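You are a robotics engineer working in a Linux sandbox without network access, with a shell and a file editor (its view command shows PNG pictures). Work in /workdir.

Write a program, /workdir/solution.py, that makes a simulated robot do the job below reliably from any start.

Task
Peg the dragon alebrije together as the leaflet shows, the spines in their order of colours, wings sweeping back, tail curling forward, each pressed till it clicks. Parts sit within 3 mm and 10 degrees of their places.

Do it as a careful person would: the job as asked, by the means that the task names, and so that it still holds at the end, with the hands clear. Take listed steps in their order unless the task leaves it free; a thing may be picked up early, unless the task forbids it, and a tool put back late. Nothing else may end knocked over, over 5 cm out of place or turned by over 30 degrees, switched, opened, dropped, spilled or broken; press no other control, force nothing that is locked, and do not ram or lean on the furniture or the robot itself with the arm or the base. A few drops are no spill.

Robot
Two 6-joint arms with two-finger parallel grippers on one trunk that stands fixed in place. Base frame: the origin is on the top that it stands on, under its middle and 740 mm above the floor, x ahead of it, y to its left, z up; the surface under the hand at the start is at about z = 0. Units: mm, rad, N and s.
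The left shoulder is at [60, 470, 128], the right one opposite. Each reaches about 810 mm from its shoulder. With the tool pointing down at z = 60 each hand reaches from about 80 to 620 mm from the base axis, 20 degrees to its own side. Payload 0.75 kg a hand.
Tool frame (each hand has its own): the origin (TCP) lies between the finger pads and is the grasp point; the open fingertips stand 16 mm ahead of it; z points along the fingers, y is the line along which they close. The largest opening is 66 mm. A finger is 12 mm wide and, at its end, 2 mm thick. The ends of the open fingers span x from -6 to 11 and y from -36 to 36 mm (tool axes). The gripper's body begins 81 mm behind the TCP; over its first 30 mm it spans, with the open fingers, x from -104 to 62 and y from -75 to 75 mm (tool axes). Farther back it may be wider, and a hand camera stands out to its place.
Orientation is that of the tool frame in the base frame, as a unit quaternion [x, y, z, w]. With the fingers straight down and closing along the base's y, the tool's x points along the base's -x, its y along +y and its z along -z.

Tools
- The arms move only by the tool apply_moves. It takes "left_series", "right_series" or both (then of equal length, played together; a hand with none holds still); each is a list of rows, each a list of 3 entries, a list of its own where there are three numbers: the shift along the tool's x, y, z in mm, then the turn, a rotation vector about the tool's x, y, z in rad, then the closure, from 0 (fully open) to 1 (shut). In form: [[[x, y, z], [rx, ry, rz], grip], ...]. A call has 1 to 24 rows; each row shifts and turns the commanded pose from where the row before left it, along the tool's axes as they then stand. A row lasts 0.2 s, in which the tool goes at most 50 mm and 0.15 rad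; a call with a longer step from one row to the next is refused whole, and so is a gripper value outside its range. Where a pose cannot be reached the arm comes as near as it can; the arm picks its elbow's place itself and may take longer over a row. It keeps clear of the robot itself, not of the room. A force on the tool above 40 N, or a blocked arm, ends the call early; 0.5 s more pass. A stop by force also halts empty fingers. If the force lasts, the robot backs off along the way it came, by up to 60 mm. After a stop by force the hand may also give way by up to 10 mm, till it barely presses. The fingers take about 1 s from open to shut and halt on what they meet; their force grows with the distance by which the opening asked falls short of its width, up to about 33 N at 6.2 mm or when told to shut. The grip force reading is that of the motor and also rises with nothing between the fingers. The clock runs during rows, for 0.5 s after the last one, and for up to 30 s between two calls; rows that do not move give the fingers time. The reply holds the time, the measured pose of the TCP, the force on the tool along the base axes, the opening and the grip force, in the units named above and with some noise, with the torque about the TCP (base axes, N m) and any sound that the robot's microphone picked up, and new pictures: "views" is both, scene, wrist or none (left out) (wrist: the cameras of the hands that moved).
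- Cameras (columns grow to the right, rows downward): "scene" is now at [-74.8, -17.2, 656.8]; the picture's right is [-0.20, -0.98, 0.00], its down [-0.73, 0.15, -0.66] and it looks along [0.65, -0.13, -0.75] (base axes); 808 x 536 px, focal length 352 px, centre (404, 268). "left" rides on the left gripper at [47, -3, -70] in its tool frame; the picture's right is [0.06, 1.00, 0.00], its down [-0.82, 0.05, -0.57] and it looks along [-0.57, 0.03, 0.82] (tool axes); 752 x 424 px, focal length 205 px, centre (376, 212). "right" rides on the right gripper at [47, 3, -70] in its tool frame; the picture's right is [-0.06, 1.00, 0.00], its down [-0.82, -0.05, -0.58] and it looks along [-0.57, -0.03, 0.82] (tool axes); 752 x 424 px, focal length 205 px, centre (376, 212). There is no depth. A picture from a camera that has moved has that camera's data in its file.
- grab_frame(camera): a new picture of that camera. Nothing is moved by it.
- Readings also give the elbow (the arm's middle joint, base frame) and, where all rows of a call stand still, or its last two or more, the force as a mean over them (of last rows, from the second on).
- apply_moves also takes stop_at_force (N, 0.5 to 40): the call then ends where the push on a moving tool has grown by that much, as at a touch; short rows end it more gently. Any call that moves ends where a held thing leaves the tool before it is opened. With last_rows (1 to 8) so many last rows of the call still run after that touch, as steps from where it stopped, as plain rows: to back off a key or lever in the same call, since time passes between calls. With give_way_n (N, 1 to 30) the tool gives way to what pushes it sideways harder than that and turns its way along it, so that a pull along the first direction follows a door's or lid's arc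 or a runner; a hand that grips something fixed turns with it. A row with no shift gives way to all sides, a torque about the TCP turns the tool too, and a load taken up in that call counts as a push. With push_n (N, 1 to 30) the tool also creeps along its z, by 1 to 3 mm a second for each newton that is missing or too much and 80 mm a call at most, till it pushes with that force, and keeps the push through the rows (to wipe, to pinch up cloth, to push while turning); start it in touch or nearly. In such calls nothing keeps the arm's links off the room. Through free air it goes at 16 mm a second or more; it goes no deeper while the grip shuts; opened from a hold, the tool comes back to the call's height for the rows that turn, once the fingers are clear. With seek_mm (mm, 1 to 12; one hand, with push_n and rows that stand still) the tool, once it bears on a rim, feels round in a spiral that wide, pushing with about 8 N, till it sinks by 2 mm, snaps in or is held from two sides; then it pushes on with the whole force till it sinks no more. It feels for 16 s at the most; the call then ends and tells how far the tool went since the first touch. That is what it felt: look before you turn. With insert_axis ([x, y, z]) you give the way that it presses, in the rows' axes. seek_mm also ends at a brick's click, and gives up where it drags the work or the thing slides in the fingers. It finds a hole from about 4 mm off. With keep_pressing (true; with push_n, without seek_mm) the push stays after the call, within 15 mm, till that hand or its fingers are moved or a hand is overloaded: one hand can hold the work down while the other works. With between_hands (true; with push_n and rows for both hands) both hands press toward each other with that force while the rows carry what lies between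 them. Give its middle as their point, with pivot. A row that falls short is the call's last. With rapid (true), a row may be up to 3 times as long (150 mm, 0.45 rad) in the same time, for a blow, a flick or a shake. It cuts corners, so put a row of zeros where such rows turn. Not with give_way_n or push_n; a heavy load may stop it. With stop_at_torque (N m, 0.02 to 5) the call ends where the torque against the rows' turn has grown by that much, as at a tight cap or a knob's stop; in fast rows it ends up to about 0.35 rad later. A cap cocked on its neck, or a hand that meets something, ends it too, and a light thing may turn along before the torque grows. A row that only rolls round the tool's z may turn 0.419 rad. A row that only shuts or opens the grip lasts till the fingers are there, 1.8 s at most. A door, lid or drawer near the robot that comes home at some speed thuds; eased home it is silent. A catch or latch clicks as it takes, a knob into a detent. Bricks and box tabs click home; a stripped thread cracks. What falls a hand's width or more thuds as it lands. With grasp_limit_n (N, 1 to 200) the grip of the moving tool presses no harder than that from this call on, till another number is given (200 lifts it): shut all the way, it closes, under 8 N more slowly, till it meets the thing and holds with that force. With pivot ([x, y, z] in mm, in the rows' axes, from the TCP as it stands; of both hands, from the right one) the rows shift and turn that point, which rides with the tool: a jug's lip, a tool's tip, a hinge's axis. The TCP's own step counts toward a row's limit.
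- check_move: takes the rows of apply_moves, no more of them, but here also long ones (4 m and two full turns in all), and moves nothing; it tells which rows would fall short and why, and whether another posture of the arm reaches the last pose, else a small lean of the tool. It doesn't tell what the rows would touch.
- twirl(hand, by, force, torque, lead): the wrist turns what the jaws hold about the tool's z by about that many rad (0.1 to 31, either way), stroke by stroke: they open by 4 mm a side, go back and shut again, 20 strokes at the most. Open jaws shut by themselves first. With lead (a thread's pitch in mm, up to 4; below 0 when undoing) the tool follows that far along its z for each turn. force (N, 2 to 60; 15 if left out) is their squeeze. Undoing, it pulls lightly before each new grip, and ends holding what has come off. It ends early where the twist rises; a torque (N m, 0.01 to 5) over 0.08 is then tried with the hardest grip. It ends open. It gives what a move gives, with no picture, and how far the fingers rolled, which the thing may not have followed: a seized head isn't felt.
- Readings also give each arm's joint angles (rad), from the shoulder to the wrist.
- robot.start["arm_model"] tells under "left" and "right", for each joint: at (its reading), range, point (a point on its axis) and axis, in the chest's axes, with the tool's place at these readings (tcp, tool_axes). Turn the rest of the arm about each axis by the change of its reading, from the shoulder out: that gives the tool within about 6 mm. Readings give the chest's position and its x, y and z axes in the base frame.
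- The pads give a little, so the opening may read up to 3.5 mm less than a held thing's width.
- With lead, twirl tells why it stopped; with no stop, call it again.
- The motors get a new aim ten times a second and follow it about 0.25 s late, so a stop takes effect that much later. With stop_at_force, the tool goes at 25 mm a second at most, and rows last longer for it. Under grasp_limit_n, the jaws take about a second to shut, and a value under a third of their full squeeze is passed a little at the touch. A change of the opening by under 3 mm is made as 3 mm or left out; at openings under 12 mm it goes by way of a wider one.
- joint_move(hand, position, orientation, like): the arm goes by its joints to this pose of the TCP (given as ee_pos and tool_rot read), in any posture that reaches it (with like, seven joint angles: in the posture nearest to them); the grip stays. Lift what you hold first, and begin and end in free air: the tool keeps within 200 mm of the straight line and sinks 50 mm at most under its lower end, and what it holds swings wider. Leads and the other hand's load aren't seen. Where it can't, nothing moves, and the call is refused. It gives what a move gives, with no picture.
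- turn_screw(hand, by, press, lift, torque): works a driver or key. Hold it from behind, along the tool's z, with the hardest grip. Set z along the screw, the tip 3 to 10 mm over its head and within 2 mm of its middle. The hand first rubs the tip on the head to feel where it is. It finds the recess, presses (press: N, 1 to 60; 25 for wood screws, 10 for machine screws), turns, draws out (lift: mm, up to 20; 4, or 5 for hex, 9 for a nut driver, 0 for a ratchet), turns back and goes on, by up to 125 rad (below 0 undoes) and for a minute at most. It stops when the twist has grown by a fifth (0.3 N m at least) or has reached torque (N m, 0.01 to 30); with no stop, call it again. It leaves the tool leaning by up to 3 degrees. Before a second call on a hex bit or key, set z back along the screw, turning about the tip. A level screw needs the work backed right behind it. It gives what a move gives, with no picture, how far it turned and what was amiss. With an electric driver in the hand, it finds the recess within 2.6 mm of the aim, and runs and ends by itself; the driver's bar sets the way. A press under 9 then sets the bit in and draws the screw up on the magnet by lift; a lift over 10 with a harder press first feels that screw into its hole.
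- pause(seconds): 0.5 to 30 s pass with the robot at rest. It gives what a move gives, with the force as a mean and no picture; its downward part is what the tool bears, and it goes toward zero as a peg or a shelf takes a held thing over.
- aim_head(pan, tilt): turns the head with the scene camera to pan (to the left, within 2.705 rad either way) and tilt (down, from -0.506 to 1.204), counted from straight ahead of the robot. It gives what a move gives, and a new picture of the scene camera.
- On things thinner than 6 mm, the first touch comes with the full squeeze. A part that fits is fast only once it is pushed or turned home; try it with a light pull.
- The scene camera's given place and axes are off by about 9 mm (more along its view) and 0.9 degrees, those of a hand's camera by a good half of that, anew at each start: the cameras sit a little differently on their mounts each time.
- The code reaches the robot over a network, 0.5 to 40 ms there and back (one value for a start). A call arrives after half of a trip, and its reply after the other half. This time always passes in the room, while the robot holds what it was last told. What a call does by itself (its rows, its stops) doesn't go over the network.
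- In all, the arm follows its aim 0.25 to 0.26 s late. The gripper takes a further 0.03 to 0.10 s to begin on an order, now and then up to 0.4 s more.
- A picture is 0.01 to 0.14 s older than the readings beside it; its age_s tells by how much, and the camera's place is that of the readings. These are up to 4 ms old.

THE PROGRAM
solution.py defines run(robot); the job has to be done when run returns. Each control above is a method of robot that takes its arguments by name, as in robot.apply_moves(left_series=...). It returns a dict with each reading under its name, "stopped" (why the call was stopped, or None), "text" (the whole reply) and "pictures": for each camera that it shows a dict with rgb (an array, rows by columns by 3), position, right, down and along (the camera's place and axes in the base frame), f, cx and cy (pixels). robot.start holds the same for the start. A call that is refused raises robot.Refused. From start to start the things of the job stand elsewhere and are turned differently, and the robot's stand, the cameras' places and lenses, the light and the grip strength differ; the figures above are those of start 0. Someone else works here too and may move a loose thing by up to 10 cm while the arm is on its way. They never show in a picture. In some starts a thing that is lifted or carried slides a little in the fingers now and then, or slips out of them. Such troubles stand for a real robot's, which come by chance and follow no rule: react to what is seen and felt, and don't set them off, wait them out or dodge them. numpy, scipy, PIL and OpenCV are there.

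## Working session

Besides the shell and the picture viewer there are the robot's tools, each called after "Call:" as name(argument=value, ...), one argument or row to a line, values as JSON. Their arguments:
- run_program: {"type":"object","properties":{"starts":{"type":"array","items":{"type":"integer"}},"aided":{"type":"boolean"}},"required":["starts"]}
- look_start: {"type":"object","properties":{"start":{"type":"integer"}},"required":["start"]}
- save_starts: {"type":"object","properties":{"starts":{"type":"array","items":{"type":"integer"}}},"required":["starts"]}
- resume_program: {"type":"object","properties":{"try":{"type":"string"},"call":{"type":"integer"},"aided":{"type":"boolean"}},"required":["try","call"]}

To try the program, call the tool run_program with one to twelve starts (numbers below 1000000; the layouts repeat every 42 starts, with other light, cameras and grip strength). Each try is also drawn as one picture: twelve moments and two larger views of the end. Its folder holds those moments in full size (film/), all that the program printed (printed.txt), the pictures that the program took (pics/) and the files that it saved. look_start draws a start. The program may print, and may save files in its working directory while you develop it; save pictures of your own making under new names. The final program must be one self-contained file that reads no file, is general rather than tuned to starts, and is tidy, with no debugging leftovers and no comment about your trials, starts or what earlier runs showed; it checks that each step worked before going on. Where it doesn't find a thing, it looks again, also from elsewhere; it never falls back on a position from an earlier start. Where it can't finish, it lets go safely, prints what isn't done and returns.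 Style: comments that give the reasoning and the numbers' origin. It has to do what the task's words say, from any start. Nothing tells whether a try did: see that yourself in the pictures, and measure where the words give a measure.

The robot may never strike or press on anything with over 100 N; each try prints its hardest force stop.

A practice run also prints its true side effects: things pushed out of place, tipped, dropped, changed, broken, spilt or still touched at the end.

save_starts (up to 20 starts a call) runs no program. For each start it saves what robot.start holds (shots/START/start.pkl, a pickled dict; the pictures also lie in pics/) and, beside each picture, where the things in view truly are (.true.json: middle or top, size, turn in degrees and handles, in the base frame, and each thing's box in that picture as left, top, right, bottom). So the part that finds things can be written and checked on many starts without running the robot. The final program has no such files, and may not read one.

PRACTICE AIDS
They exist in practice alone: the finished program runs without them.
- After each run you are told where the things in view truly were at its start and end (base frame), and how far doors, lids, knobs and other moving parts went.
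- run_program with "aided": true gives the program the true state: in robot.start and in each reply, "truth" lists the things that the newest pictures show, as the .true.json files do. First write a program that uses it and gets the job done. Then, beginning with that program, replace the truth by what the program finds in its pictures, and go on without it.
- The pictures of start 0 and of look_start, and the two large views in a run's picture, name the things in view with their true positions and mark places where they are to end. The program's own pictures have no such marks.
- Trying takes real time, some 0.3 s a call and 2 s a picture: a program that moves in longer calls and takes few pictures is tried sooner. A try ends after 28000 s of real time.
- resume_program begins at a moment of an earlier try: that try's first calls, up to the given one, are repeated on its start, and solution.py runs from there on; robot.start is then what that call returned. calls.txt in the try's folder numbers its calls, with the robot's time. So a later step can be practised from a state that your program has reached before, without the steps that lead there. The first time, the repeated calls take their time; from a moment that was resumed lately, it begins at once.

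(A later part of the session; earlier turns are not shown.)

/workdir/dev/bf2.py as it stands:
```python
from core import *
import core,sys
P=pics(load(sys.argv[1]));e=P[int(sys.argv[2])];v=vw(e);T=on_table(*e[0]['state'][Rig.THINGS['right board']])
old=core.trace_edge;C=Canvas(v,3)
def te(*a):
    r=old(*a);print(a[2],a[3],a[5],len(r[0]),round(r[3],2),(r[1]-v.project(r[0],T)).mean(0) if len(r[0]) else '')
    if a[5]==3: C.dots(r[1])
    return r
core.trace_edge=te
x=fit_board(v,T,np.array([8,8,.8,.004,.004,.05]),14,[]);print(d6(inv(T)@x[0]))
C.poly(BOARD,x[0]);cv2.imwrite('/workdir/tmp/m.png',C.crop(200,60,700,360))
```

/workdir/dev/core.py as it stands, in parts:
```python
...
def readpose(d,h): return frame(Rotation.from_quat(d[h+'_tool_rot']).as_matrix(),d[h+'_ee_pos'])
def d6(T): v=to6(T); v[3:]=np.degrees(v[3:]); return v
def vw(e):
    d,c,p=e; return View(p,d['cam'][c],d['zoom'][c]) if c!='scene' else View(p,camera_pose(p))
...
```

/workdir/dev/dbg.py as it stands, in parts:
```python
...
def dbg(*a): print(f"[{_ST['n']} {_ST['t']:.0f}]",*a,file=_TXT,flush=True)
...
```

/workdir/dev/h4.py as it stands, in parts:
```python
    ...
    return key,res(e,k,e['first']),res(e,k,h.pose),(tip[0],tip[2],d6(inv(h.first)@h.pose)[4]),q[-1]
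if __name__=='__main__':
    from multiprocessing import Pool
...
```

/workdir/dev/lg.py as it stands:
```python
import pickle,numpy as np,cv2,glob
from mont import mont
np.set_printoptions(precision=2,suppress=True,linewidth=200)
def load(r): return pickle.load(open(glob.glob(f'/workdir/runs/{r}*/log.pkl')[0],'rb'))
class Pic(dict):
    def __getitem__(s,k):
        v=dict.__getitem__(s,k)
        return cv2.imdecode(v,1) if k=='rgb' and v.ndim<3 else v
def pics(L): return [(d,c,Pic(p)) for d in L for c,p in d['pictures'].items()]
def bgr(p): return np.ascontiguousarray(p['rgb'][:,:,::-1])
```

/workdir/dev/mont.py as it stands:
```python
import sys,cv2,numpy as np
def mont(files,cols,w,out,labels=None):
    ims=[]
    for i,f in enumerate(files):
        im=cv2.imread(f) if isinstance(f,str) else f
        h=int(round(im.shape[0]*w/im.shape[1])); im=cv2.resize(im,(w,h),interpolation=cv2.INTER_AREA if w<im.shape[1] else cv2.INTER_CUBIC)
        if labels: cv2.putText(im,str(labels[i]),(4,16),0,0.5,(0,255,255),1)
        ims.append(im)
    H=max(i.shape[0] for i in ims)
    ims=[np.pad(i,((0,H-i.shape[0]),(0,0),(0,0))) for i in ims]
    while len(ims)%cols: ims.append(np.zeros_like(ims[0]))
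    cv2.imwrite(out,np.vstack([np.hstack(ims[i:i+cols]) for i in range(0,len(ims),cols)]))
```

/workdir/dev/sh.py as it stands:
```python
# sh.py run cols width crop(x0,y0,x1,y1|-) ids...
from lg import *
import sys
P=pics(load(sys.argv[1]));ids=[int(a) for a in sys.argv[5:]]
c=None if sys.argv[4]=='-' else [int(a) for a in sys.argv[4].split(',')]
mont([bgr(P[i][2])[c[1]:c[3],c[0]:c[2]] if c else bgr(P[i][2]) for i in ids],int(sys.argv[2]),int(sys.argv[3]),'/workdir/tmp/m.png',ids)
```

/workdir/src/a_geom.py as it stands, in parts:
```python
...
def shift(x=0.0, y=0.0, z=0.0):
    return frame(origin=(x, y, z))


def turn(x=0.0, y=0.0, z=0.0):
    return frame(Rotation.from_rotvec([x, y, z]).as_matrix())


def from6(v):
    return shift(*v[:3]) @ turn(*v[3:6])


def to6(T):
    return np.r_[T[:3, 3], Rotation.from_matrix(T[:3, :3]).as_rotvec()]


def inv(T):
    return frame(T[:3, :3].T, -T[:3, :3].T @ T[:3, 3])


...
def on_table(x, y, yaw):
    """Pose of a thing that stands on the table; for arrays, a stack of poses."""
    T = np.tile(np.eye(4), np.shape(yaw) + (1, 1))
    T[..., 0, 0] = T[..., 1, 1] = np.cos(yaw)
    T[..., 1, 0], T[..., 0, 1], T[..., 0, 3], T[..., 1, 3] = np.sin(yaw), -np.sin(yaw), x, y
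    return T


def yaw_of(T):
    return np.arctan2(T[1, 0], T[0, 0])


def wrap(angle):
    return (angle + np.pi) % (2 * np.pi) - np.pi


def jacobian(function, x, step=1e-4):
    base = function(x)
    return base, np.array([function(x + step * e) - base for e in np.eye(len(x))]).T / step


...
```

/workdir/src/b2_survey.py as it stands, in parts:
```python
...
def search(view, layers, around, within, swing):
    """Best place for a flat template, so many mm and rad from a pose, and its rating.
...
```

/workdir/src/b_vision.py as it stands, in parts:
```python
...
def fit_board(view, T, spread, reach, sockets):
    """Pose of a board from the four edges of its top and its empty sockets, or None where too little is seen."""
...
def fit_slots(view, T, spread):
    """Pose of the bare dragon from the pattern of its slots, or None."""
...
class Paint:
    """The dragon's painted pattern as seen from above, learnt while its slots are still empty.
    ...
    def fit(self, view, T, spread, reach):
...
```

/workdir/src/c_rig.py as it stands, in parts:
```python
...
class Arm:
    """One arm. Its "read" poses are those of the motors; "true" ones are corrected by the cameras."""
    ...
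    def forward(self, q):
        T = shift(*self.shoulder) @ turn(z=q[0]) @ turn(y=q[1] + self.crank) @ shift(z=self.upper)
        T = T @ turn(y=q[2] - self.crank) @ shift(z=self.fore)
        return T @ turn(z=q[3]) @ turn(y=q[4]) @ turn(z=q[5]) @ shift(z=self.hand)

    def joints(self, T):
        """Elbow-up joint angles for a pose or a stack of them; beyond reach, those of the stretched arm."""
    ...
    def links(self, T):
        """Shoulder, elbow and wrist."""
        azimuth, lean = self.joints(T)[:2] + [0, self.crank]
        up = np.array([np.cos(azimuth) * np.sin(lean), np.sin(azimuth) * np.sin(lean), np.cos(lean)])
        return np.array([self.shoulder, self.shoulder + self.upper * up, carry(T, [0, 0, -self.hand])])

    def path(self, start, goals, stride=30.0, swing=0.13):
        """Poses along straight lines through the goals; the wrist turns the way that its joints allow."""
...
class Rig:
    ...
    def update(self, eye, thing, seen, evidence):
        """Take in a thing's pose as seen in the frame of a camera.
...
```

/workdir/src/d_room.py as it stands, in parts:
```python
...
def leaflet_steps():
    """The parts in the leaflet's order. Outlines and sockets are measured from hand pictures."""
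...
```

```bash
cd /workdir; cd dev; python bf2.py 041_start24 93; cp ../tmp/m.png ../tmp/a.png; python sh.py 041_start24 2 752 - 120 121 > /dev/null; cat core.py | head -60; cat bi.py; grep "right right board" ../runs/041_start24/dbg.txt | head -24 | cut -c1-150
```

```text
[-100.  -60.   18.] [100. -60.  18.] 14 42 0.9 [ 1.72 -0.45]
[100. -60.  18.] [100.  60.  18.] 14 44 0.59 [-0.18 -3.02]
[100.  60.  18.] [-100.   60.   18.] 14 39 0.89 [3.19 0.03]
[-100.   60.   18.] [-100.  -60.   18.] 14 0 0.0 
[-100.  -60.   18.] [100. -60.  18.] 4.666666666666667 42 0.9 [ 0.49 -5.15]
[100. -60.  18.] [100.  60.  18.] 4.666666666666667 44 0.61 [ 1.58 -3.09]
[100.  60.  18.] [-100.   60.   18.] 4.666666666666667 38 0.92 [ 3.24 -5.1 ]
[-100.   60.   18.] [-100.  -60.   18.] 4.666666666666667 0 0.0 
[-100.  -60.   18.] [100. -60.  18.] 3 42 0.9 [ 0.49 -5.18]
[100. -60.  18.] [100.  60.  18.] 3 44 0.61 [ 1.55 -3.09]
[100.  60.  18.] [-100.   60.   18.] 3 39 0.93 [ 3.26 -5.11]
[-100.   60.   18.] [-100.  -60.   18.] 3 0 0.0 
[-4.12  2.69  2.13 -0.03  0.12 -0.06]
import glob
for _f in sorted(glob.glob('/workdir/src/[a-z]*_*.py'),key=lambda f:f.replace('_','0')): exec(compile(open(_f).read(),_f,'exec'))
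import pickle,time
from mont import mont
from lg import load,pics,bgr
def readpose(d,h): return frame(Rotation.from_quat(d[h+'_tool_rot']).as_matrix(),d[h+'_ee_pos'])
def d6(T): v=to6(T); v[3:]=np.degrees(v[3:]); return v
def vw(e):
    d,c,p=e; return View(p,d['cam'][c],d['zoom'][c]) if c!='scene' else View(p,camera_pose(p))
class Canvas:
    def __init__(s,v,k=2): s.k=k;s.v=v;s.im=cv2.resize(np.ascontiguousarray(v.rgb[...,::-1]).astype(np.uint8),None,fx=k,fy=k,interpolation=cv2.INTER_CUBIC)
    def px(s,uv): return np.rint(((np.array(uv)+.5)*s.k-.5)*16).astype(np.int32)
    def poly(s,X,T=np.eye(4),col=(0,0,255),closed=True): cv2.polylines(s.im,[s.px(s.v.project(np.array(X,float),T))],closed,col,1,cv2.LINE_AA,4);return s
    def dots(s,uv,col=(0,255,0),r=1):
        for p in s.px(uv): cv2.circle(s.im,(int(p[0]),int(p[1])),r*16,col,-1,cv2.LINE_AA,4)
        return s
    def crop(s,x0,y0,x1,y1): return s.im[y0*s.k:y1*s.k,x0*s.k:x1*s.k]
import re,glob,sys,numpy as np
# bi.py GLOBS : innovations of the near board look and of the look after lifting
R=[]
for g in sys.argv[1:]:
  for f in sorted(glob.glob(f'/workdir/runs/{g}*/dbg.txt')):
    seq=[];name=None;pic=None;cur=None
    for l in open(f):
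        if '=====' in l: name=l.split('=====')[1].split()[0];seq=[];cur=None
        if ' PIC ' in l: pic=int(l.split()[3])
        if name and ('board innov' in l or ('NOT SEEN' in l and 'board' in l)):
            v=np.array([float(x) for x in re.search(r'innov \[([^\]]*)\]',l)[1].split()]) if 'innov' in l else np.full(6,np.nan)
            seq.append((pic,v))
            if cur is not None and len(cur)==4: cur.append(v)
        if ' closed ' in l and len(seq)>=2: cur=[f.split('/')[-2],name,seq[-1][0],seq[-1][1]];R.append(cur)
R=[r for r in R if len(r)==5]
for nm in dict.fromkeys(r[1] for r in R):
    a=np.array([r[3] for r in R if r[1]==nm]);b=np.array([r[4] for r in R if r[1]==nm])
    print(nm,len(a),'near unseen',np.isnan(a[:,0]).sum(),'mean',np.nanmean(a,0)[:3].round(2),'sd',np.nanstd(a,0)[:3].round(2),'| lift unseen',np.isnan(b[:,0]).sum(),'sd',np.nanstd(b,0)[:3].round(2))
for r in R:
    if np.abs(r[3][:2]).max()>1.1: print(r[:3],r[3].round(1),r[4][:2].round(1))
[9 26] right right board innov [-27.11  17.24   2.61   0.35   0.06   0.39] True -> [ 353.2  -434.16  -94.23]
[11 32] right right board innov [-4.11  3.7   0.61  0.29 -0.07 -0.15] True -> [ 354.95 -429.98  -94.03]
[13 39] right right board innov [ 4.33 -1.82  0.95  0.28  0.83  0.07] True -> [ 351.93 -434.24  -93.75]
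[284 458] right right board innov [-4.71  0.62  1.52  0.25 -0.07  0.03] True -> [ 353.05 -431.71  -94.08]
[286 461] right right board innov [ 0.92  1.2   1.89  0.31 -0.04 -0.15] True -> [ 353.31 -432.2   -94.2 ]
[292 467] right right board innov [-0.71  2.11  0.9   0.17  0.2   0.28] True -> [ 354.88 -431.86  -93.95]
[345 533] right right board innov [-1.74  1.14  1.36  0.11  0.23  0.01] True -> [ 355.21 -431.38  -93.93]
[347 535] right right board innov [ 0.29  1.1   2.17  0.26  0.23 -0.25] True -> [ 355.81 -432.34  -94.19]
[353 542] right right board innov [-1.42  1.44  1.03  0.17  0.07  1.12] True -> [ 356.86 -431.36  -93.1 ]
[398 597] right right board innov [ 1.95 -1.76  0.68  0.05 -0.04  0.1 ] True -> [ 356.36 -432.29  -92.92]
[400 600] right right board innov [ 2.25 -0.3   1.44  0.41  0.03 -0.23] True -> [ 355.17 -434.42  -93.16]
[410 609] right right board innov [-1.19  0.02  0.74  0.23  0.08  0.3 ] True -> [ 354.73 -433.33  -92.86]
[437 646] right right board innov [ 0.17 -0.08  0.26  0.07  0.04  0.25] True -> [ 354.54 -433.41  -92.7 ]
[439 648] right right board innov [ 1.4   0.43  0.43  0.23  0.17 -0.13] True -> [ 354.68 -434.05  -92.73]
[445 654] right right board innov [-0.5   0.03  0.46  0.1   0.08  0.06] True -> [ 354.54 -433.62  -92.65]
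[518 746] right right board innov [-4.25  2.6   2.27  0.03  0.07  0.01] False -> [ 356.69 -429.4   -92.63]
[519 751] right right board innov [ 1.99 -1.83  0.55  0.19  0.15 -0.21] True -> [ 354.31 -431.42  -92.85]
[520 756] right right board innov [-2.24  2.33  2.07 -0.01  0.08  0.17] False -> [ 356.75 -429.29  -92.67]
[521 761] right right board innov [ 1.71 -1.92  0.51  0.21  0.16 -0.08] True -> [ 354.28 -431.05  -92.76]
[527 780] right right board innov [-1.87  1.99  2.17  0.01  0.07  0.11] False -> [ 356.17 -429.21  -92.66]
[528 785] right right board innov [ 2.07 -1.79  0.35  0.16  0.11 -0.16] True -> [ 353.94 -431.29  -92.83]
[529 790] right right board innov [-2.42  2.12  2.07 -0.    0.1   0.15] False -> [ 356.17 -428.98  -92.68]
[530 795] right right board innov [ 2.23 -1.7   0.42  0.19  0.12 -0.11] True -> [ 353.96 -431.24  -92.8 ]
[536 813] right right board innov [-2.12  2.04  2.11  0.    0.1   0.17] False -> [ 355.96 -429.16  -92.63]
```

View /workdir/tmp/a.png

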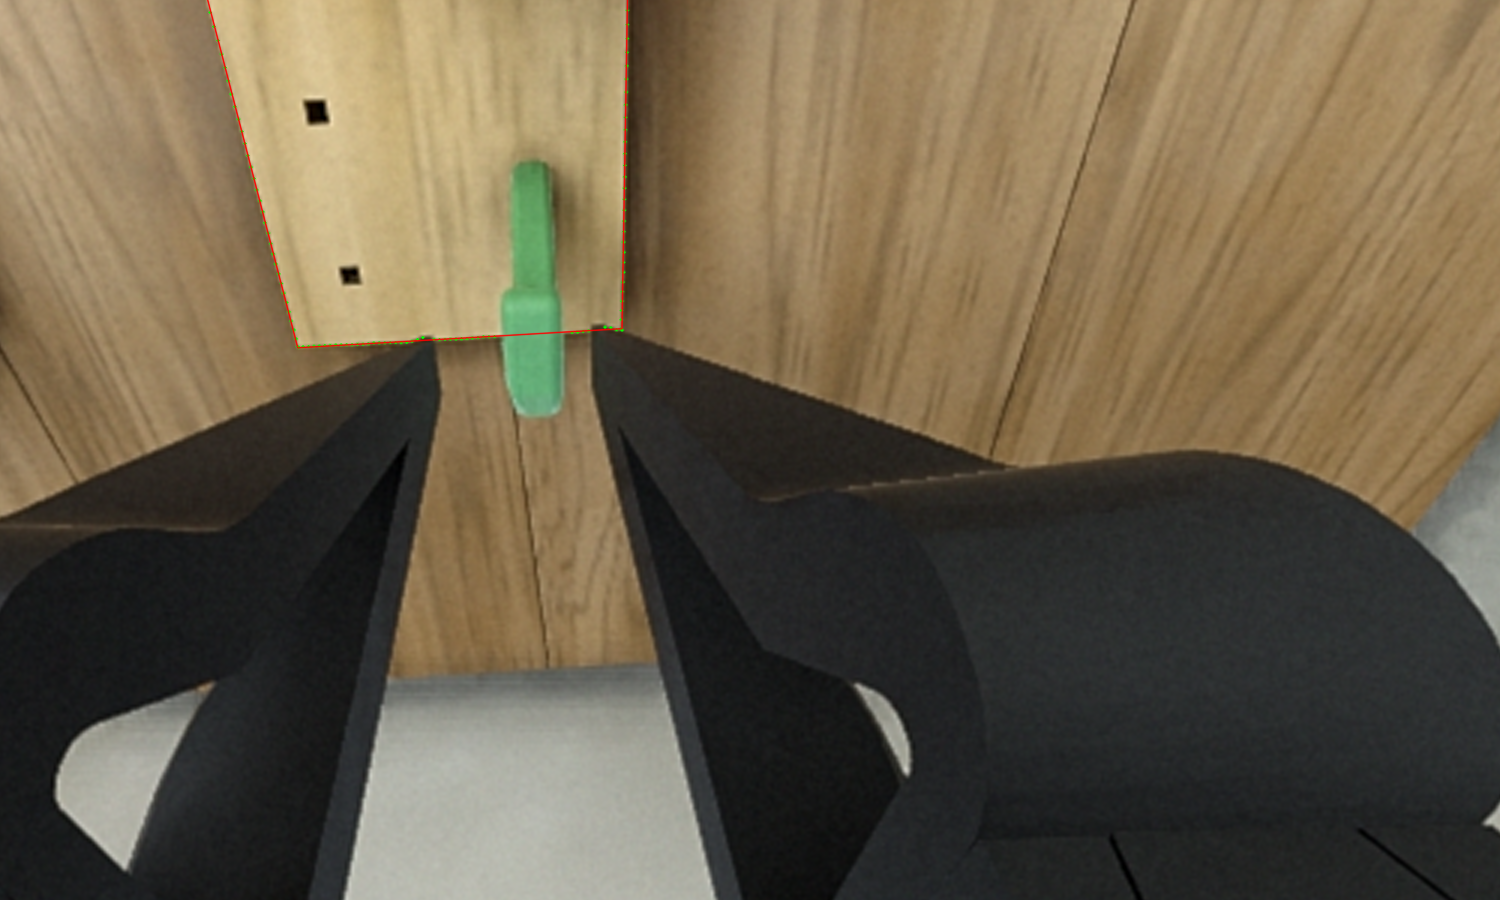

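View /workdir/tmp/m.png

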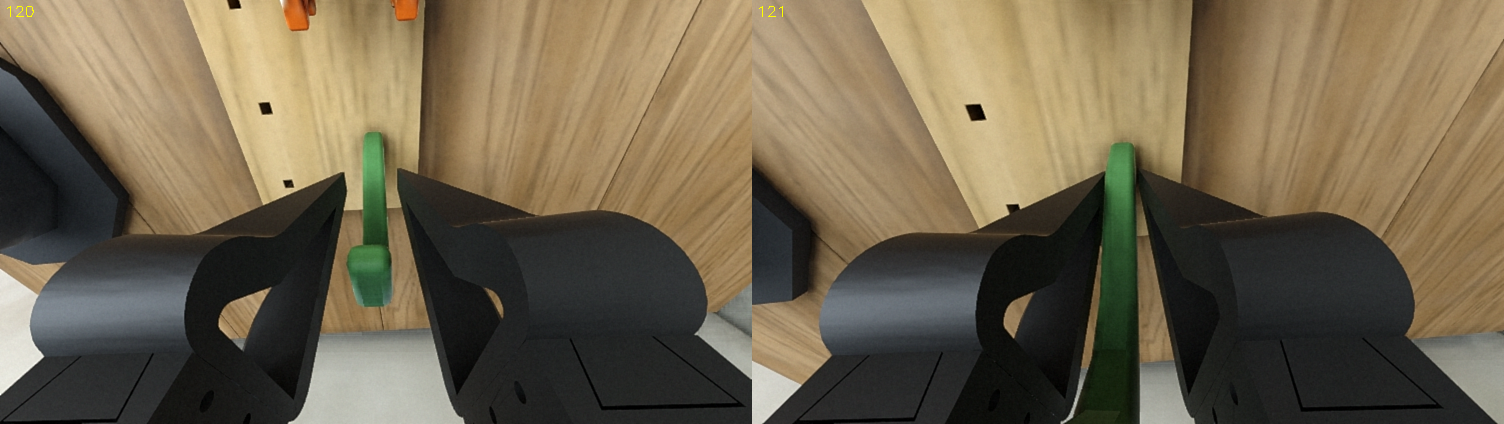

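```bash
cd /workdir/dev; cat > iz.py <<'E'
import re,glob,sys,numpy as np
for g in sys.argv[1:]:
  for f in sorted(glob.glob(f'/workdir/runs/{g}*/dbg.txt')):
    R={};started=False;bad=0
    for l in open(f):
        if '=====' in l: started=True
        m=re.search(r'\] (left|right) (dragon|left board|right board) innov \[([^\]]*)\] (\w+)',l)
        if m and started:
            R.setdefault(m[1][0]+m[2][0],[]).append([float(x) for x in m[3].split()]);bad+=m[4]=='False'
    print(f.split('/')[-2][:12].ljust(12),bad,' '.join(f"{k} z{np.mean(np.array(v)[:,2]):+.1f}/{np.abs(np.array(v)[:,2]).max():.1f} t{np.abs(np.array(v)[:,3:5]).max():.2f}" for k,v in sorted(R.items())))
E
python iz.py 038 041; grep fingers ../runs/041_start24/dbg.txt; sed -n 1,40p dbg.py
```

```text
038_start10  0 ld z-0.0/0.4 t0.13 ll z-0.0/0.4 t0.21 rd z-0.1/0.5 t0.19 rr z+0.1/0.4 t0.23
038_start11  0 ld z-0.1/0.9 t0.41 ll z+0.1/0.6 t0.22 rd z+0.3/2.3 t0.31 rr z+0.4/0.9 t0.25
038_start12  0 ld z+0.1/1.3 t0.19 ll z+0.0/0.4 t0.20 rd z+0.0/0.8 t0.17 rr z-0.1/0.4 t0.16
038_start14  0 ld z-0.5/1.3 t0.24 ll z+0.1/0.5 t0.24 rd z+0.1/0.4 t0.31 rr z-0.3/1.0 t0.29
038_start16  0 ld z-0.2/1.2 t0.48 ll z+0.0/0.5 t0.17 rd z-0.1/1.3 t0.29 rr z+0.5/1.4 t0.19
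038_start27  0 ld z-0.1/0.5 t0.24 ll z-0.0/0.4 t0.14 rd z+0.0/1.2 t0.48 rr z-0.2/0.8 t0.18
038_start7   0 ld z-0.1/0.6 t0.13 ll z+0.1/0.5 t0.16 rd z-0.3/0.7 t0.35 rr z+0.4/0.9 t0.21
038_start9   1 ld z+0.5/0.7 t0.14 ll z-0.6/1.5 t0.23 rd z-0.0/0.6 t0.15 rr z-0.2/4.4 t0.92
041_start15  0 ld z-0.4/0.8 t0.14 ll z+0.1/0.6 t0.21 rd z+0.4/0.8 t0.40 rr z-0.7/1.3 t0.32
041_start17  0 ld z-0.0/0.6 t0.16 ll z+0.0/0.3 t0.17 rd z+0.1/1.4 t0.35 rr z+0.3/0.8 t0.23
041_start18  0 ld z-0.3/0.8 t0.45 ll z+0.1/0.7 t0.25 rd z-0.0/1.2 t0.30 rr z+0.2/0.7 t0.27
041_start19  4 ld z-0.2/0.8 t0.21 ll z+0.1/0.5 t0.18 rd z+0.5/1.9 t0.93 rr z+0.1/0.7 t0.18
041_start20  0 ld z-0.1/0.5 t0.19 ll z+0.0/0.4 t0.33 rd z+0.0/0.3 t0.17 rr z+0.1/0.4 t0.20
041_start21  0 ld z-0.2/1.0 t0.32 ll z+0.1/0.4 t0.21 rd z+0.1/0.4 t0.20 rr z-0.1/0.5 t0.23
041_start22  0 ld z+0.1/0.6 t0.19 ll z-0.0/0.3 t0.22 rd z+0.1/0.9 t0.21 rr z+0.1/0.7 t0.21
041_start23  0 ld z+0.2/0.7 t0.21 ll z+0.1/0.4 t0.14 rd z+0.0/0.3 t0.19 rr z+0.1/0.4 t0.18
041_start24  12 ld z-0.2/0.7 t0.08 ll z+0.1/0.9 t0.12 rd z-1.0/1.9 t0.32 rr z+1.3/2.7 t0.41
041_start25  0 ld z-0.3/0.8 t0.24 ll z-0.0/0.2 t0.14 rd z+0.2/0.8 t0.21 rr z-0.2/0.6 t0.11
041_start26  0 ld z-0.2/0.9 t0.42 ll z+0.0/0.5 t0.20 rd z+0.1/0.7 t0.20 rr z-0.1/0.4 t0.27
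041_start9   0 ld z+0.2/0.5 t0.21 ll z-0.2/1.0 t0.18 rd z+0.1/0.5 t0.15 rr z+0.1/0.5 t0.23
[14 44] fingers [ 3.67 -0.56 -1.45  0.58  0.27 -0.09] cal [-0.05 -1.22  0.53  3.92 -2.67 -1.68]
[25 84] fingers [ 0.58  3.99 11.38 -0.71  0.08  0.01] cal [ 0.31  0.09 -0.22  0.61  0.36 -0.11]

# ---- development aids (not in the final file) ----
import pickle as _pk, traceback as _tb
np.set_printoptions(precision=2,suppress=True,linewidth=220)
_LOG=[];_TXT=open('dbg.txt','w');_ST={'t':0,'n':0}
def dbg(*a): print(f"[{_ST['n']} {_ST['t']:.0f}]",*a,file=_TXT,flush=True)
def d6(T): v=to6(T); v[3:]=np.degrees(v[3:]); return v
_call=Rig.call
def _logged(self,name,**kw):
    rep=_call(self,name,**kw);_ST['t']=rep.get('time',_ST['t']);_ST['n']+=name not in('grab_frame','check_move')
    d={k:v for k,v in rep.items() if k!='pictures'};d.update(call=name,n=_ST['n'],kw={k:v for k,v in kw.items() if 'series' not in k})
    d['pictures']={c:{**p,'rgb':cv2.imencode('.png',np.asarray(p['rgb']))[1]} for c,p in rep.get('pictures',{}).items()}
    d['cam']={a.name:a.camera() for a in self.arms};d['tool']={a.name:a.tool() for a in self.arms};d['zoom']={a.name:a.zoom for a in self.arms};d['state']=self.state.copy();d['cmd0']={a.name:a.command.copy() for a in self.arms};d['rows']={k:v for k,v in kw.items() if 'series' in k}
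    _LOG.append(d)
    extra=[l for l in rep['text'].split('\n') if not l.startswith(('time','left_','right_','left j','right j','chest','head','taken','stops so far','hardest','left joints','right joints'))]
    if extra or rep.get('stopped'): dbg('REPLY',rep.get('stopped'),extra)
    if d['pictures']: dbg('PIC',sum(len(e['pictures']) for e in _LOG)-1,*d['pictures'])
    _ST['rig']=self
    return rep
Rig.call=_logged
_run=run
def run(robot):
    try: _run(robot)
    except Exception: dbg(_tb.format_exc()); print(_tb.format_exc()[-600:])
    finally: _pk.dump(_LOG,open('log.pkl','wb'))
def snapshot(job,tag):
    r=job.rig.robot;job.rig.robot=None
    d={'job':{k:v for k,v in job.__dict__.items() if k not in('rig','left','right','parts','paint','overview','prepare')},'rig':{k:v for k,v in job.rig.__dict__.items() if k not in('left','right','arms','robot')},
       'arms':[{k:v for k,v in a.__dict__.items() if k!='rig'} for a in job.rig.arms],'parts':[{k:v for k,v in p.__dict__.items() if k in('state','socket','arm')}|{'hold':p.hold and p.hold.__dict__} for p in job.parts]}
    job.rig.robot=r;_pk.dump(d,open(f'snap_{tag}.pkl','wb'))
    if job.paint is not None and not _ST.get('paint'): _pk.dump(job.paint.__dict__,open('paint.pkl','wb'));_ST['paint']=1
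def restore(robot,folder,n):
    import glob;folder=glob.glob(f'/workdir/runs/{folder}*')[0]
    d=_pk.load(open(f'{folder}/snap_{n}.pkl','rb'));st=robot.start
    class R0: start={**st,'pictures':_pk.load(open('/workdir/shots/0/start.pkl','rb'))['pictures']}
    job=Job(R0);job.rig.robot=robot;job.__dict__.update(d['job']);job.rig.__dict__.update(d['rig'])
    for a,x in zip(job.rig.arms,d['arms']): a.__dict__.update(x)
    for a,x in zip(job.parts,d['parts']):
        a.__dict__.update(x)
        if a.hold: h=Hold.__new__(Hold);h.__dict__.update(a.hold);a.hold=h
```

```bash
cd /workdir/dev; cat lg.py; cat ../src/a_geom.py | sed -n 1,64p; sed -n 40,70p dbg.py
```

```text
import pickle,numpy as np,cv2,glob
from mont import mont
np.set_printoptions(precision=2,suppress=True,linewidth=200)
def load(r): return pickle.load(open(glob.glob(f'/workdir/runs/{r}*/log.pkl')[0],'rb'))
class Pic(dict):
    def __getitem__(s,k):
        v=dict.__getitem__(s,k)
        return cv2.imdecode(v,1) if k=='rgb' and v.ndim<3 else v
def pics(L): return [(d,c,Pic(p)) for d in L for c,p in d['pictures'].items()]
def bgr(p): return np.ascontiguousarray(p['rgb'][:,:,::-1])
import cv2
import numpy as np
from scipy import ndimage
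from scipy.optimize import linear_sum_assignment, minimize
from scipy.spatial.transform import Rotation

# ---------------------------------------------------------------------------
# Frames: 4 x 4 matrices, in mm and rad.
# ---------------------------------------------------------------------------


def frame(axes=np.eye(3), origin=(0, 0, 0)):
    T = np.eye(4)
    T[:3, :3], T[:3, 3] = axes, origin
    return T


def shift(x=0.0, y=0.0, z=0.0):
    return frame(origin=(x, y, z))


def turn(x=0.0, y=0.0, z=0.0):
    return frame(Rotation.from_rotvec([x, y, z]).as_matrix())


def from6(v):
    return shift(*v[:3]) @ turn(*v[3:6])


def to6(T):
    return np.r_[T[:3, 3], Rotation.from_matrix(T[:3, :3]).as_rotvec()]


def inv(T):
    return frame(T[:3, :3].T, -T[:3, :3].T @ T[:3, 3])


def carry(T, points):
    return np.asarray(points, float) @ T[:3, :3].T + T[:3, 3]


def on_table(x, y, yaw):
    """Pose of a thing that stands on the table; for arrays, a stack of poses."""
    T = np.tile(np.eye(4), np.shape(yaw) + (1, 1))
    T[..., 0, 0] = T[..., 1, 1] = np.cos(yaw)
    T[..., 1, 0], T[..., 0, 1], T[..., 0, 3], T[..., 1, 3] = np.sin(yaw), -np.sin(yaw), x, y
    return T


def yaw_of(T):
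    return np.arctan2(T[1, 0], T[0, 0])


def wrap(angle):
    return (angle + np.pi) % (2 * np.pi) - np.pi


def jacobian(function, x, step=1e-4):
    base = function(x)
    return base, np.array([function(x + step * e) - base for e in np.eye(len(x))]).T / step


DOWN = frame(np.diag([-1.0, 1.0, -1.0]))  # fingers down, hand camera on the -x side

        if a.hold: h=Hold.__new__(Hold);h.__dict__.update(a.hold);a.hold=h
    job.paint=Paint();job.paint.__dict__.update(_pk.load(open(f'{folder}/paint.pkl','rb')));_ST['n']=n
    return job
_mount=Job.mount
def _m(self,part):
    snapshot(self,_ST['n']);return _mount(self,part)
Job.mount=_m
```

```bash
cd /workdir/dev; cat > ob1.py <<'E'
from core import *
import re,sys,glob,os
def collect(run):
    folder=glob.glob(f'/workdir/runs/{run}')[0]
    L=pickle.load(open(folder+'/log.pkl','rb'));P=pics(L)
    paint=Paint();paint.__dict__.update(pickle.load(open(folder+'/paint.pkl','rb')))
    snaps=sorted(glob.glob(folder+'/snap_*.pkl'),key=lambda f:int(f.split('_')[-1][:-4]))
    S=[(int(f.split('_')[-1][:-4]),pickle.load(open(f,'rb'))) for f in snaps]
    parts=leaflet_steps();obs=[];pic=None;epoch={'dragon':0,'left board':0,'right board':0}
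    for l in open(folder+'/dbg.txt'):
        if ' PIC ' in l: pic=int(l.split()[3])
        if 'dragon grip' in l or 'PECK' in l or ' hold ' in l: epoch['dragon']+=1
        m=re.search(r'\] (left|right) (dragon|left board|right board) innov \[([^\]]*)\] (\w+) -> \[([^\]]*)\]',l)
        if ' closed ' in l: epoch[last]+=1
        if not m: continue
        d,c,p=P[pic];thing=last=m[2];v=vw(P[pic]);x=[float(a) for a in m[5].split()];T=on_table(x[0],x[1],np.radians(x[2]))
        sp=np.array([8,8,2,.01,.01,.05]);sn=[s for n,s in S if n<=d['n']]
        if thing=='dragon': f=paint.fit(v,T,sp,12) if sn else fit_slots(v,T,sp)
        else: f=fit_board(v,T,sp,14,[q['socket'] for q,pp in zip(sn[-1]['parts'],parts) if pp.board==thing and q['state']!='board'] if sn else [])
        if f is None: continue
        obs.append(dict(arm=c,thing=thing,read=readpose(d,c),seen=inv(v.pose)@f[0],E=f[1],zoom=d['zoom'][c],n=d['n'],pic=pic,epoch=epoch[thing],cmd=d['cmd0'][c],rows=d['rows'],angles=d[c+'_joint angles'],T=T,ok=m[4]=='True',held=d[c+'_grip_width']))
    return dict(obs=obs,arms=S[0][1]['arms'],state=L[-1]['state'])
for r in sys.argv[1:]:
    for f in sorted(glob.glob(f'/workdir/runs/{r}')):
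        r=os.path.basename(f);o=collect(r);pickle.dump(o,open(f'/workdir/tmp/obs_{r}.pkl','wb'));print(r,len(o['obs']),flush=True)
E
(python ob1.py '038_*' > ../tmp/o1.txt 2>&1 &) ; timeout 560 python ob1.py '041_*' 2>&1 | tail -15; cat ../tmp/o1.txt
```

```text
041_start15 86
041_start17 86
041_start18 93
041_start19 92
041_start20 87
041_start21 88
041_start22 88
041_start23 90
041_start24 107
041_start25 90
041_start26 94
041_start9 86
038_start10 86
038_start11 98
038_start12 87
038_start14 91
038_start16 90
038_start27 89
038_start7 86
038_start9 91
```

```bash
cd /workdir/dev; cat > ob2.py <<'E'
from core import *
import sys,glob
from scipy.optimize import least_squares
class R: pass
def setup(o,name):
    a=Arm.__new__(Arm);a.__dict__.update(o['arms'][name=='right']);return a
EX={'z':1,'tilt':2,'len':2,'sag':2,'scale':6,'lag':6,'sign':6,'sin':12}
SD={'z':[3],'tilt':[.01]*2,'len':[3]*2,'sag':[.02]*2,'scale':[.02]*6,'lag':[.3]*6,'sign':[.005]*6,'sin':[.02]*12}
def cam(a,ob,x,ex):
    q=ob['q'];dq=x[:6].copy();k=13;pre=np.eye(4);up,fo=a.upper,a.fore
    for e in ex:
        v=x[k:k+EX[e]];k+=EX[e]
        if e=='z': pre=shift(z=v[0])@pre
        if e=='tilt': pre=shift(*a.shoulder)@turn(v[0],v[1],0)@shift(*-a.shoulder)@pre
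        if e=='len': a.upper,a.fore=up+v[0],fo+v[1]
        if e=='sag': dq[1]+=v[0]*(ob['r'][0]-1);dq[2]+=v[1]*(ob['r'][1]-1)
        if e=='scale': dq+=v*(q-[0,.3,1.2,0,1.7,0])
        if e=='lag': dq+=v*ob['lag']
        if e=='sign': dq+=v*np.tanh(ob['lag']/.004)
        if e=='sin': dq+=v[:6]*np.sin(q)+v[6:]*np.cos(q)
    F=a.forward(q+dq);a.upper,a.fore=up,fo
    return pre@F@ob['rest']@from6(x[6:12])
def fit(o,name,ex,show=False):
    a=setup(o,name);obs=[b for b in o['obs'] if b['arm']==name]
    for b in obs:
        b['q']=a.joints(b['read']);b['rest']=inv(a.forward(b['q']))@b['read']@a.mount
        l=a.links(b['read']);r=np.hypot(*(l[:,:2]-a.shoulder[:2]).T);b['r']=((r[1]*.5+r[2])/500,(r[2]-r[1])/250)
        c=b['cmd']
        for row in b['rows'].get(name+'_series',[]): c=c@from6(row[0]+row[1])
        b['lag']=np.clip(wrap(a.joints(c)-b['q']),-.03,.03)
    keys=sorted({(b['thing'],b['epoch']) for b in obs});n=13+sum(EX[e] for e in ex)
    sd=np.array([.015]*3+[.03,.03,.04]+[7]*3+[.006]*3+[.008]+[s for e in ex for s in SD[e]])
    x=np.r_[o['state'][a.errors],np.zeros(n-13),[0]*3*len(keys)]
    for b in obs: k=n+3*keys.index((b['thing'],b['epoch']));b['k']=k;x[k:k+3]=b['T'][0,3],b['T'][1,3],yaw_of(b['T'])
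    sc=np.diag([.35]*3+[.002]*3)**2
    def mis(b,x,p,s=np.zeros(6)): return b['E']@np.r_[to6(inv(cam(a,b,x,ex)@from6(s)@b['seen'])@on_table(*p)),(1+x[12])/b['zoom']-1,1]
    for it in range(3):
        A=np.zeros((len(x),len(x)));g=np.zeros(len(x));A[:n,:n]+=np.diag(sd**-2);g[:n]+=x[:n]/sd**2;chi=[];A+=1e-6*np.eye(len(x))
        for b in obs:
            k=b['k'];r,J=jacobian(lambda v:mis(b,v[:n],v[n:n+3],v[n+3:]),np.r_[x[:n],x[k:k+3],np.zeros(6)])
            W=np.linalg.inv(J[:,n+3:]@sc@J[:,n+3:].T+np.eye(7));idx=np.r_[:n,k:k+3];H=J[:,:n+3]
            A[np.ix_(idx,idx)]+=H.T@W@H;g[idx]+=H.T@W@r;chi.append(r@W@r)
        x=x-np.linalg.solve(A,g)
    if show:
        for b,c in zip(obs,chi): print(b['pic'],b['thing'][:7],b['epoch'],round(c),d6(inv(on_table(*x[b['k']:b['k']+3]))@cam(a,b,x,ex)@b['seen']),b['q'])
    return np.sum(chi)+np.sum((x[:n]/sd)**2),len(obs),x[:n]
if __name__=='__main__':
  for r in sys.argv[2:]:
    for f in sorted(glob.glob(f'/workdir/tmp/obs_{r}.pkl')):
        o=pickle.load(open(f,'rb'))
        for name in ('left','right'):
            out=[]
            for ex in sys.argv[1].split(','):
                c,n,x=fit(o,name,[e for e in ex.split('+') if e!='0']);out.append(f'{ex} {c:.0f}')
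            print(f[17:-4],name,n,' | '.join(out),flush=True)
E
timeout 550 python ob2.py 0,z,tilt,len,sag,scale,lag,sign,sin 041_start24 041_start19 041_start15 038_start16
```

```text
041_start24 left 42 0 57 | z 56 | tilt 43 | len 52 | sag 55 | scale 50 | lag 56 | sign 56 | sin 49
041_start24 right 65 0 1466 | z 1326 | tilt 385 | len 1061 | sag 992 | scale 939 | lag 1225 | sign 1139 | sin 910
041_start19 left 47 0 93 | z 87 | tilt 64 | len 80 | sag 76 | scale 75 | lag 89 | sign 89 | sin 74
041_start19 right 45 0 479 | z 477 | tilt 436 | len 436 | sag 465 | scale 439 | lag 465 | sign 467 | sin 424
041_start15 left 44 0 93 | z 92 | tilt 55 | len 89 | sag 85 | scale 83 | lag 90 | sign 90 | sin 73
041_start15 right 42 0 191 | z 162 | tilt 67 | len 131 | sag 150 | scale 122 | lag 185 | sign 179 | sin 116
038_start16 left 46 0 159 | z 159 | tilt 59 | len 157 | sag 147 | scale 147 | lag 142 | sign 152 | sin 143
038_start16 right 44 0 236 | z 235 | tilt 165 | len 235 | sag 235 | scale 232 | lag 229 | sign 227 | sin 228
```

```bash
cd /workdir/dev; (timeout 570 python ob2.py tilt,tilt+z,tilt+len,tilt+sag,tilt+scale,tilt+lag,tilt+sign 041_start24 041_start19 038_start16 038_start11 > ../tmp/o1.txt &) ; cat > ob3.py <<'E'
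from ob2 import *
for f in sorted(glob.glob('/workdir/tmp/obs_*.pkl')):
    o=pickle.load(open(f,'rb'));s=f[17:-4]
    for name in ('left','right'):
        c0,n,_=fit(o,name,[]);c,n,x=fit(o,name,['tilt','z']);s+=f' | {n} {c0:.0f}->{c:.0f} {np.degrees(x[13:15])} z {x[15]:.1f}'
    print(s,flush=True)
E
timeout 560 python ob3.py; cat ../tmp/o1.txt
```

```text
038_start10 | 44 52->47 [ 0.18 -0.01] z 1.1 | 42 1355->1346 [ 0.23 -0.08] z 0.3
038_start11 | 51 127->88 [0.35 0.25] z -0.3 | 47 283->80 [0.1 0.9] z -0.2
038_start12 | 47 125->76 [ 0.28 -0.33] z 0.7 | 40 83->73 [ 0.19 -0.27] z 0.9
038_start14 | 45 88->49 [-0.03  0.35] z 0.5 | 46 109->63 [-0.33  0.14] z 0.4
038_start16 | 46 159->57 [0.37 0.66] z 1.2 | 44 236->164 [-0.03  0.41] z 1.3
038_start27 | 44 74->56 [0.24 0.4 ] z 0.6 | 45 128->88 [-0.2  -0.07] z 0.1
038_start7 | 43 72->69 [0.1  0.01] z -0.8 | 43 144->94 [0.01 0.29] z -0.5
038_start9 | 47 256->66 [ 0.29 -0.3 ] z 0.2 | 44 24383->24236 [ 0.01 -0.  ] z -8.6
041_start15 | 44 93->55 [-0.13  0.32] z 0.5 | 42 191->66 [ 0.11 -0.55] z 1.2
041_start17 | 45 57->51 [0.13 0.12] z -0.1 | 41 227->101 [0.06 0.65] z 0.6
041_start18 | 45 137->70 [0.33 0.54] z 1.4 | 48 724->660 [0.17 0.31] z 2.8
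041_start19 | 47 93->64 [-0.15  0.16] z -0.6 | 45 479->435 [ 0.13 -0.43] z -0.6
041_start20 | 43 904->891 [ 0.49 -0.07] z -1.9 | 44 66->59 [ 0.1  -0.13] z -1.0
041_start21 | 51 137->52 [0.13 0.47] z 0.5 | 37 89->72 [ 0.41 -0.33] z 1.5
041_start22 | 44 63->54 [-0.17 -0.12] z 0.9 | 44 99->77 [0.06 0.19] z 0.5
041_start23 | 45 78->61 [0.09 0.32] z 0.2 | 45 78->73 [ 0.09 -0.04] z 1.4
041_start24 | 42 57->43 [-0.08  0.23] z 0.0 | 65 1466->384 [0.33 0.77] z 0.9
041_start25 | 44 98->92 [-0.    0.14] z 1.5 | 46 202->189 [-0.35  0.03] z 1.2
041_start26 | 48 1259->1150 [-0.11  0.59] z -0.1 | 46 120->114 [0.04 0.01] z 2.1
041_start9 | 46 173->61 [ 0.26 -0.37] z 0.8 | 40 76->73 [ 0.11 -0.1 ] z 0.1
041_start24 left 42 tilt 43 | tilt+z 43 | tilt+len 42 | tilt+sag 42 | tilt+scale 41 | tilt+lag 42 | tilt+sign 42
041_start24 right 65 tilt 385 | tilt+z 384 | tilt+len 385 | tilt+sag 385 | tilt+scale 384 | tilt+lag 365 | tilt+sign 370
041_start19 left 47 tilt 64 | tilt+z 64 | tilt+len 64 | tilt+sag 63 | tilt+scale 62 | tilt+lag 63 | tilt+sign 64
041_start19 right 45 tilt 436 | tilt+z 435 | tilt+len 410 | tilt+sag 433 | tilt+scale 412 | tilt+lag 426 | tilt+sign 427
038_start16 left 46 tilt 59 | tilt+z 57 | tilt+len 58 | tilt+sag 56 | tilt+scale 56 | tilt+lag 57 | tilt+sign 57
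038_start16 right 44 tilt 165 | tilt+z 164 | tilt+len 161 | tilt+sag 162 | tilt+scale 159 | tilt+lag 164 | tilt+sign 163
038_start11 left 51 tilt 88 | tilt+z 88 | tilt+len 87 | tilt+sag 88 | tilt+scale 86 | tilt+lag 86 | tilt+sign 87
038_start11 right 47 tilt 80 | tilt+z 80 | tilt+len 80 | tilt+sag 79 | tilt+scale 75 | tilt+lag 79 | tilt+sign 79
```

```bash
cd /workdir/dev; cat > ob4.py <<'E'
from ob2 import *
import io,contextlib
for r,name in (('041_start24','right'),('041_start19','right'),('041_start20','left'),('041_start26','left'),('038_start10','right'),('041_start18','right'),('038_start16','right'),('041_start25','right')):
    o=pickle.load(open(f'/workdir/tmp/obs_{r}.pkl','rb'));s=io.StringIO()
    with contextlib.redirect_stdout(s): fit(o,name,['tilt','z'],True)
    print(r,name)
    L=s.getvalue().split('\n')[:-1]
    for l in L:
        c=int(l.split('[')[0].split()[-1])
        if c>14: print('  ',l[:150])
E
python ob4.py | head -70
```

```text
041_start24 right
   124 right b 4 54 [-0.12 -1.73 -0.59 -0.59 -0.04 -0.99] [-0.12 -0.07  1.87  0.03  1.4   1.5 ]
   125 right b 4 63 [-0.45 -1.36 -0.36 -0.18 -0.21 -0.96] [ 0.16 -0.21  2.04 -0.07  1.36  0.25]
   126 right b 4 55 [-0.15 -1.55 -0.45 -0.58 -0.13 -1.  ] [-0.13 -0.09  1.89  0.02  1.4   1.52]
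   127 right b 4 68 [-0.49 -1.49 -0.58 -0.11 -0.22 -0.97] [ 0.16 -0.22  2.05 -0.07  1.36  0.25]
041_start19 right
   63 dragon 9 51 [-1.25  1.45 -0.08  0.05 -0.08 -0.4 ] [ 1.35  0.5   0.92  0.07  1.73 -0.7 ]
   68 dragon 9 60 [-2.11 -0.93  1.99  0.    0.89  0.39] [ 1.32  0.41  1.06  0.07  1.69 -0.75]
   69 dragon 9 27 [-1.87 -0.99  1.52 -0.11  0.74  0.39] [ 1.06  0.56  0.67  0.16  1.81 -0.73]
   70 dragon 9 25 [-1.96 -1.04  1.52 -0.1   0.73  0.29] [ 1.06  0.56  0.66  0.16  1.81 -0.74]
   71 dragon 9 63 [-2.39 -0.63  1.68 -0.07  0.84  0.28] [ 1.14  0.3   1.25  0.08  1.33 -0.14]
   78 dragon 11 19 [ 0.65  0.57  0.27  0.07 -0.14 -0.42] [ 1.32  0.38  1.11  0.07  1.66 -0.76]
   100 right b 5 68 [ 0.49 -0.03  2.84  0.24 -1.64  0.04] [ 0.5  -0.1   2.16  0.18  1.    2.06]
041_start20 left
   54 dragon 8 557 [-1.21 -3.73  0.12  0.14 -0.01 -2.59] [-1.07  0.51  1.03 -0.07  1.57 -1.63]
   59 dragon 8 122 [ 0.63  1.34  0.05  0.19 -0.02  1.3 ] [-1.02  0.54  1.   -0.06  1.61 -1.59]
   60 dragon 8 129 [ 0.44  1.43 -0.18  0.27 -0.    1.25] [-1.02  0.48  1.22 -0.06  1.44 -1.65]
041_start26 left
   22 dragon 2 229 [ 0.92  2.6   0.06  0.13 -0.01 -1.31] [-0.99  0.41  1.22  0.02  1.5   1.35]
   24 dragon 2 228 [ 0.87  2.31  0.07  0.09  0.02 -1.29] [-0.99  0.44  1.22  0.02  1.5   1.35]
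   29 dragon 2 268 [-1.53 -3.23  0.06  0.23 -0.05  1.55] [-1.04  0.47  1.11  0.03  1.59  1.31]
   30 dragon 2 353 [-1.4  -3.2   0.29  0.35 -0.03  1.7 ] [-1.04  0.44  1.27  0.03  1.44  1.26]
038_start10 right
   89 right b 5 114 [ 1.69 -1.42  0.9   0.25  0.4  -1.52] [-0.1  -0.39  2.31  0.05  1.15  2.06]
   92 right b 5 154 [ 1.74 -2.01 -0.27  0.38  0.49 -1.58] [ 0.21 -0.11  2.    0.05  1.15  2.38]
   93 right b 5 994 [-0.25  5.04  7.66 -0.59 -5.34  3.73] [ 0.21 -0.04  2.1   0.06  0.98  2.37]
041_start18 right
   83 right b 3 489 [ 1.5  -0.28 -6.27  0.06 -2.4   0.72] [ 0.84  0.05  2.01 -0.02  1.1  -0.19]
038_start16 right
   97 right b 5 30 [-0.29 -0.44  1.47 -1.07 -0.48  0.05] [0.31 0.12 1.71 0.1  1.27 2.24]
   98 right b 5 35 [-0.09 -0.3   0.25 -0.63  0.81 -0.46] [0.3  0.18 1.81 0.11 1.11 2.22]
041_start25 right
   65 dragon 10 36 [ 0.37 -0.87  0.73  0.09  0.07  0.42] [ 1.19  0.27  1.28  0.05  1.61 -2.63]
   72 dragon 11 20 [-0.03 -1.05  0.5   0.07  0.15  0.29] [ 1.16  0.34  1.16  0.05  1.65 -2.64]
```

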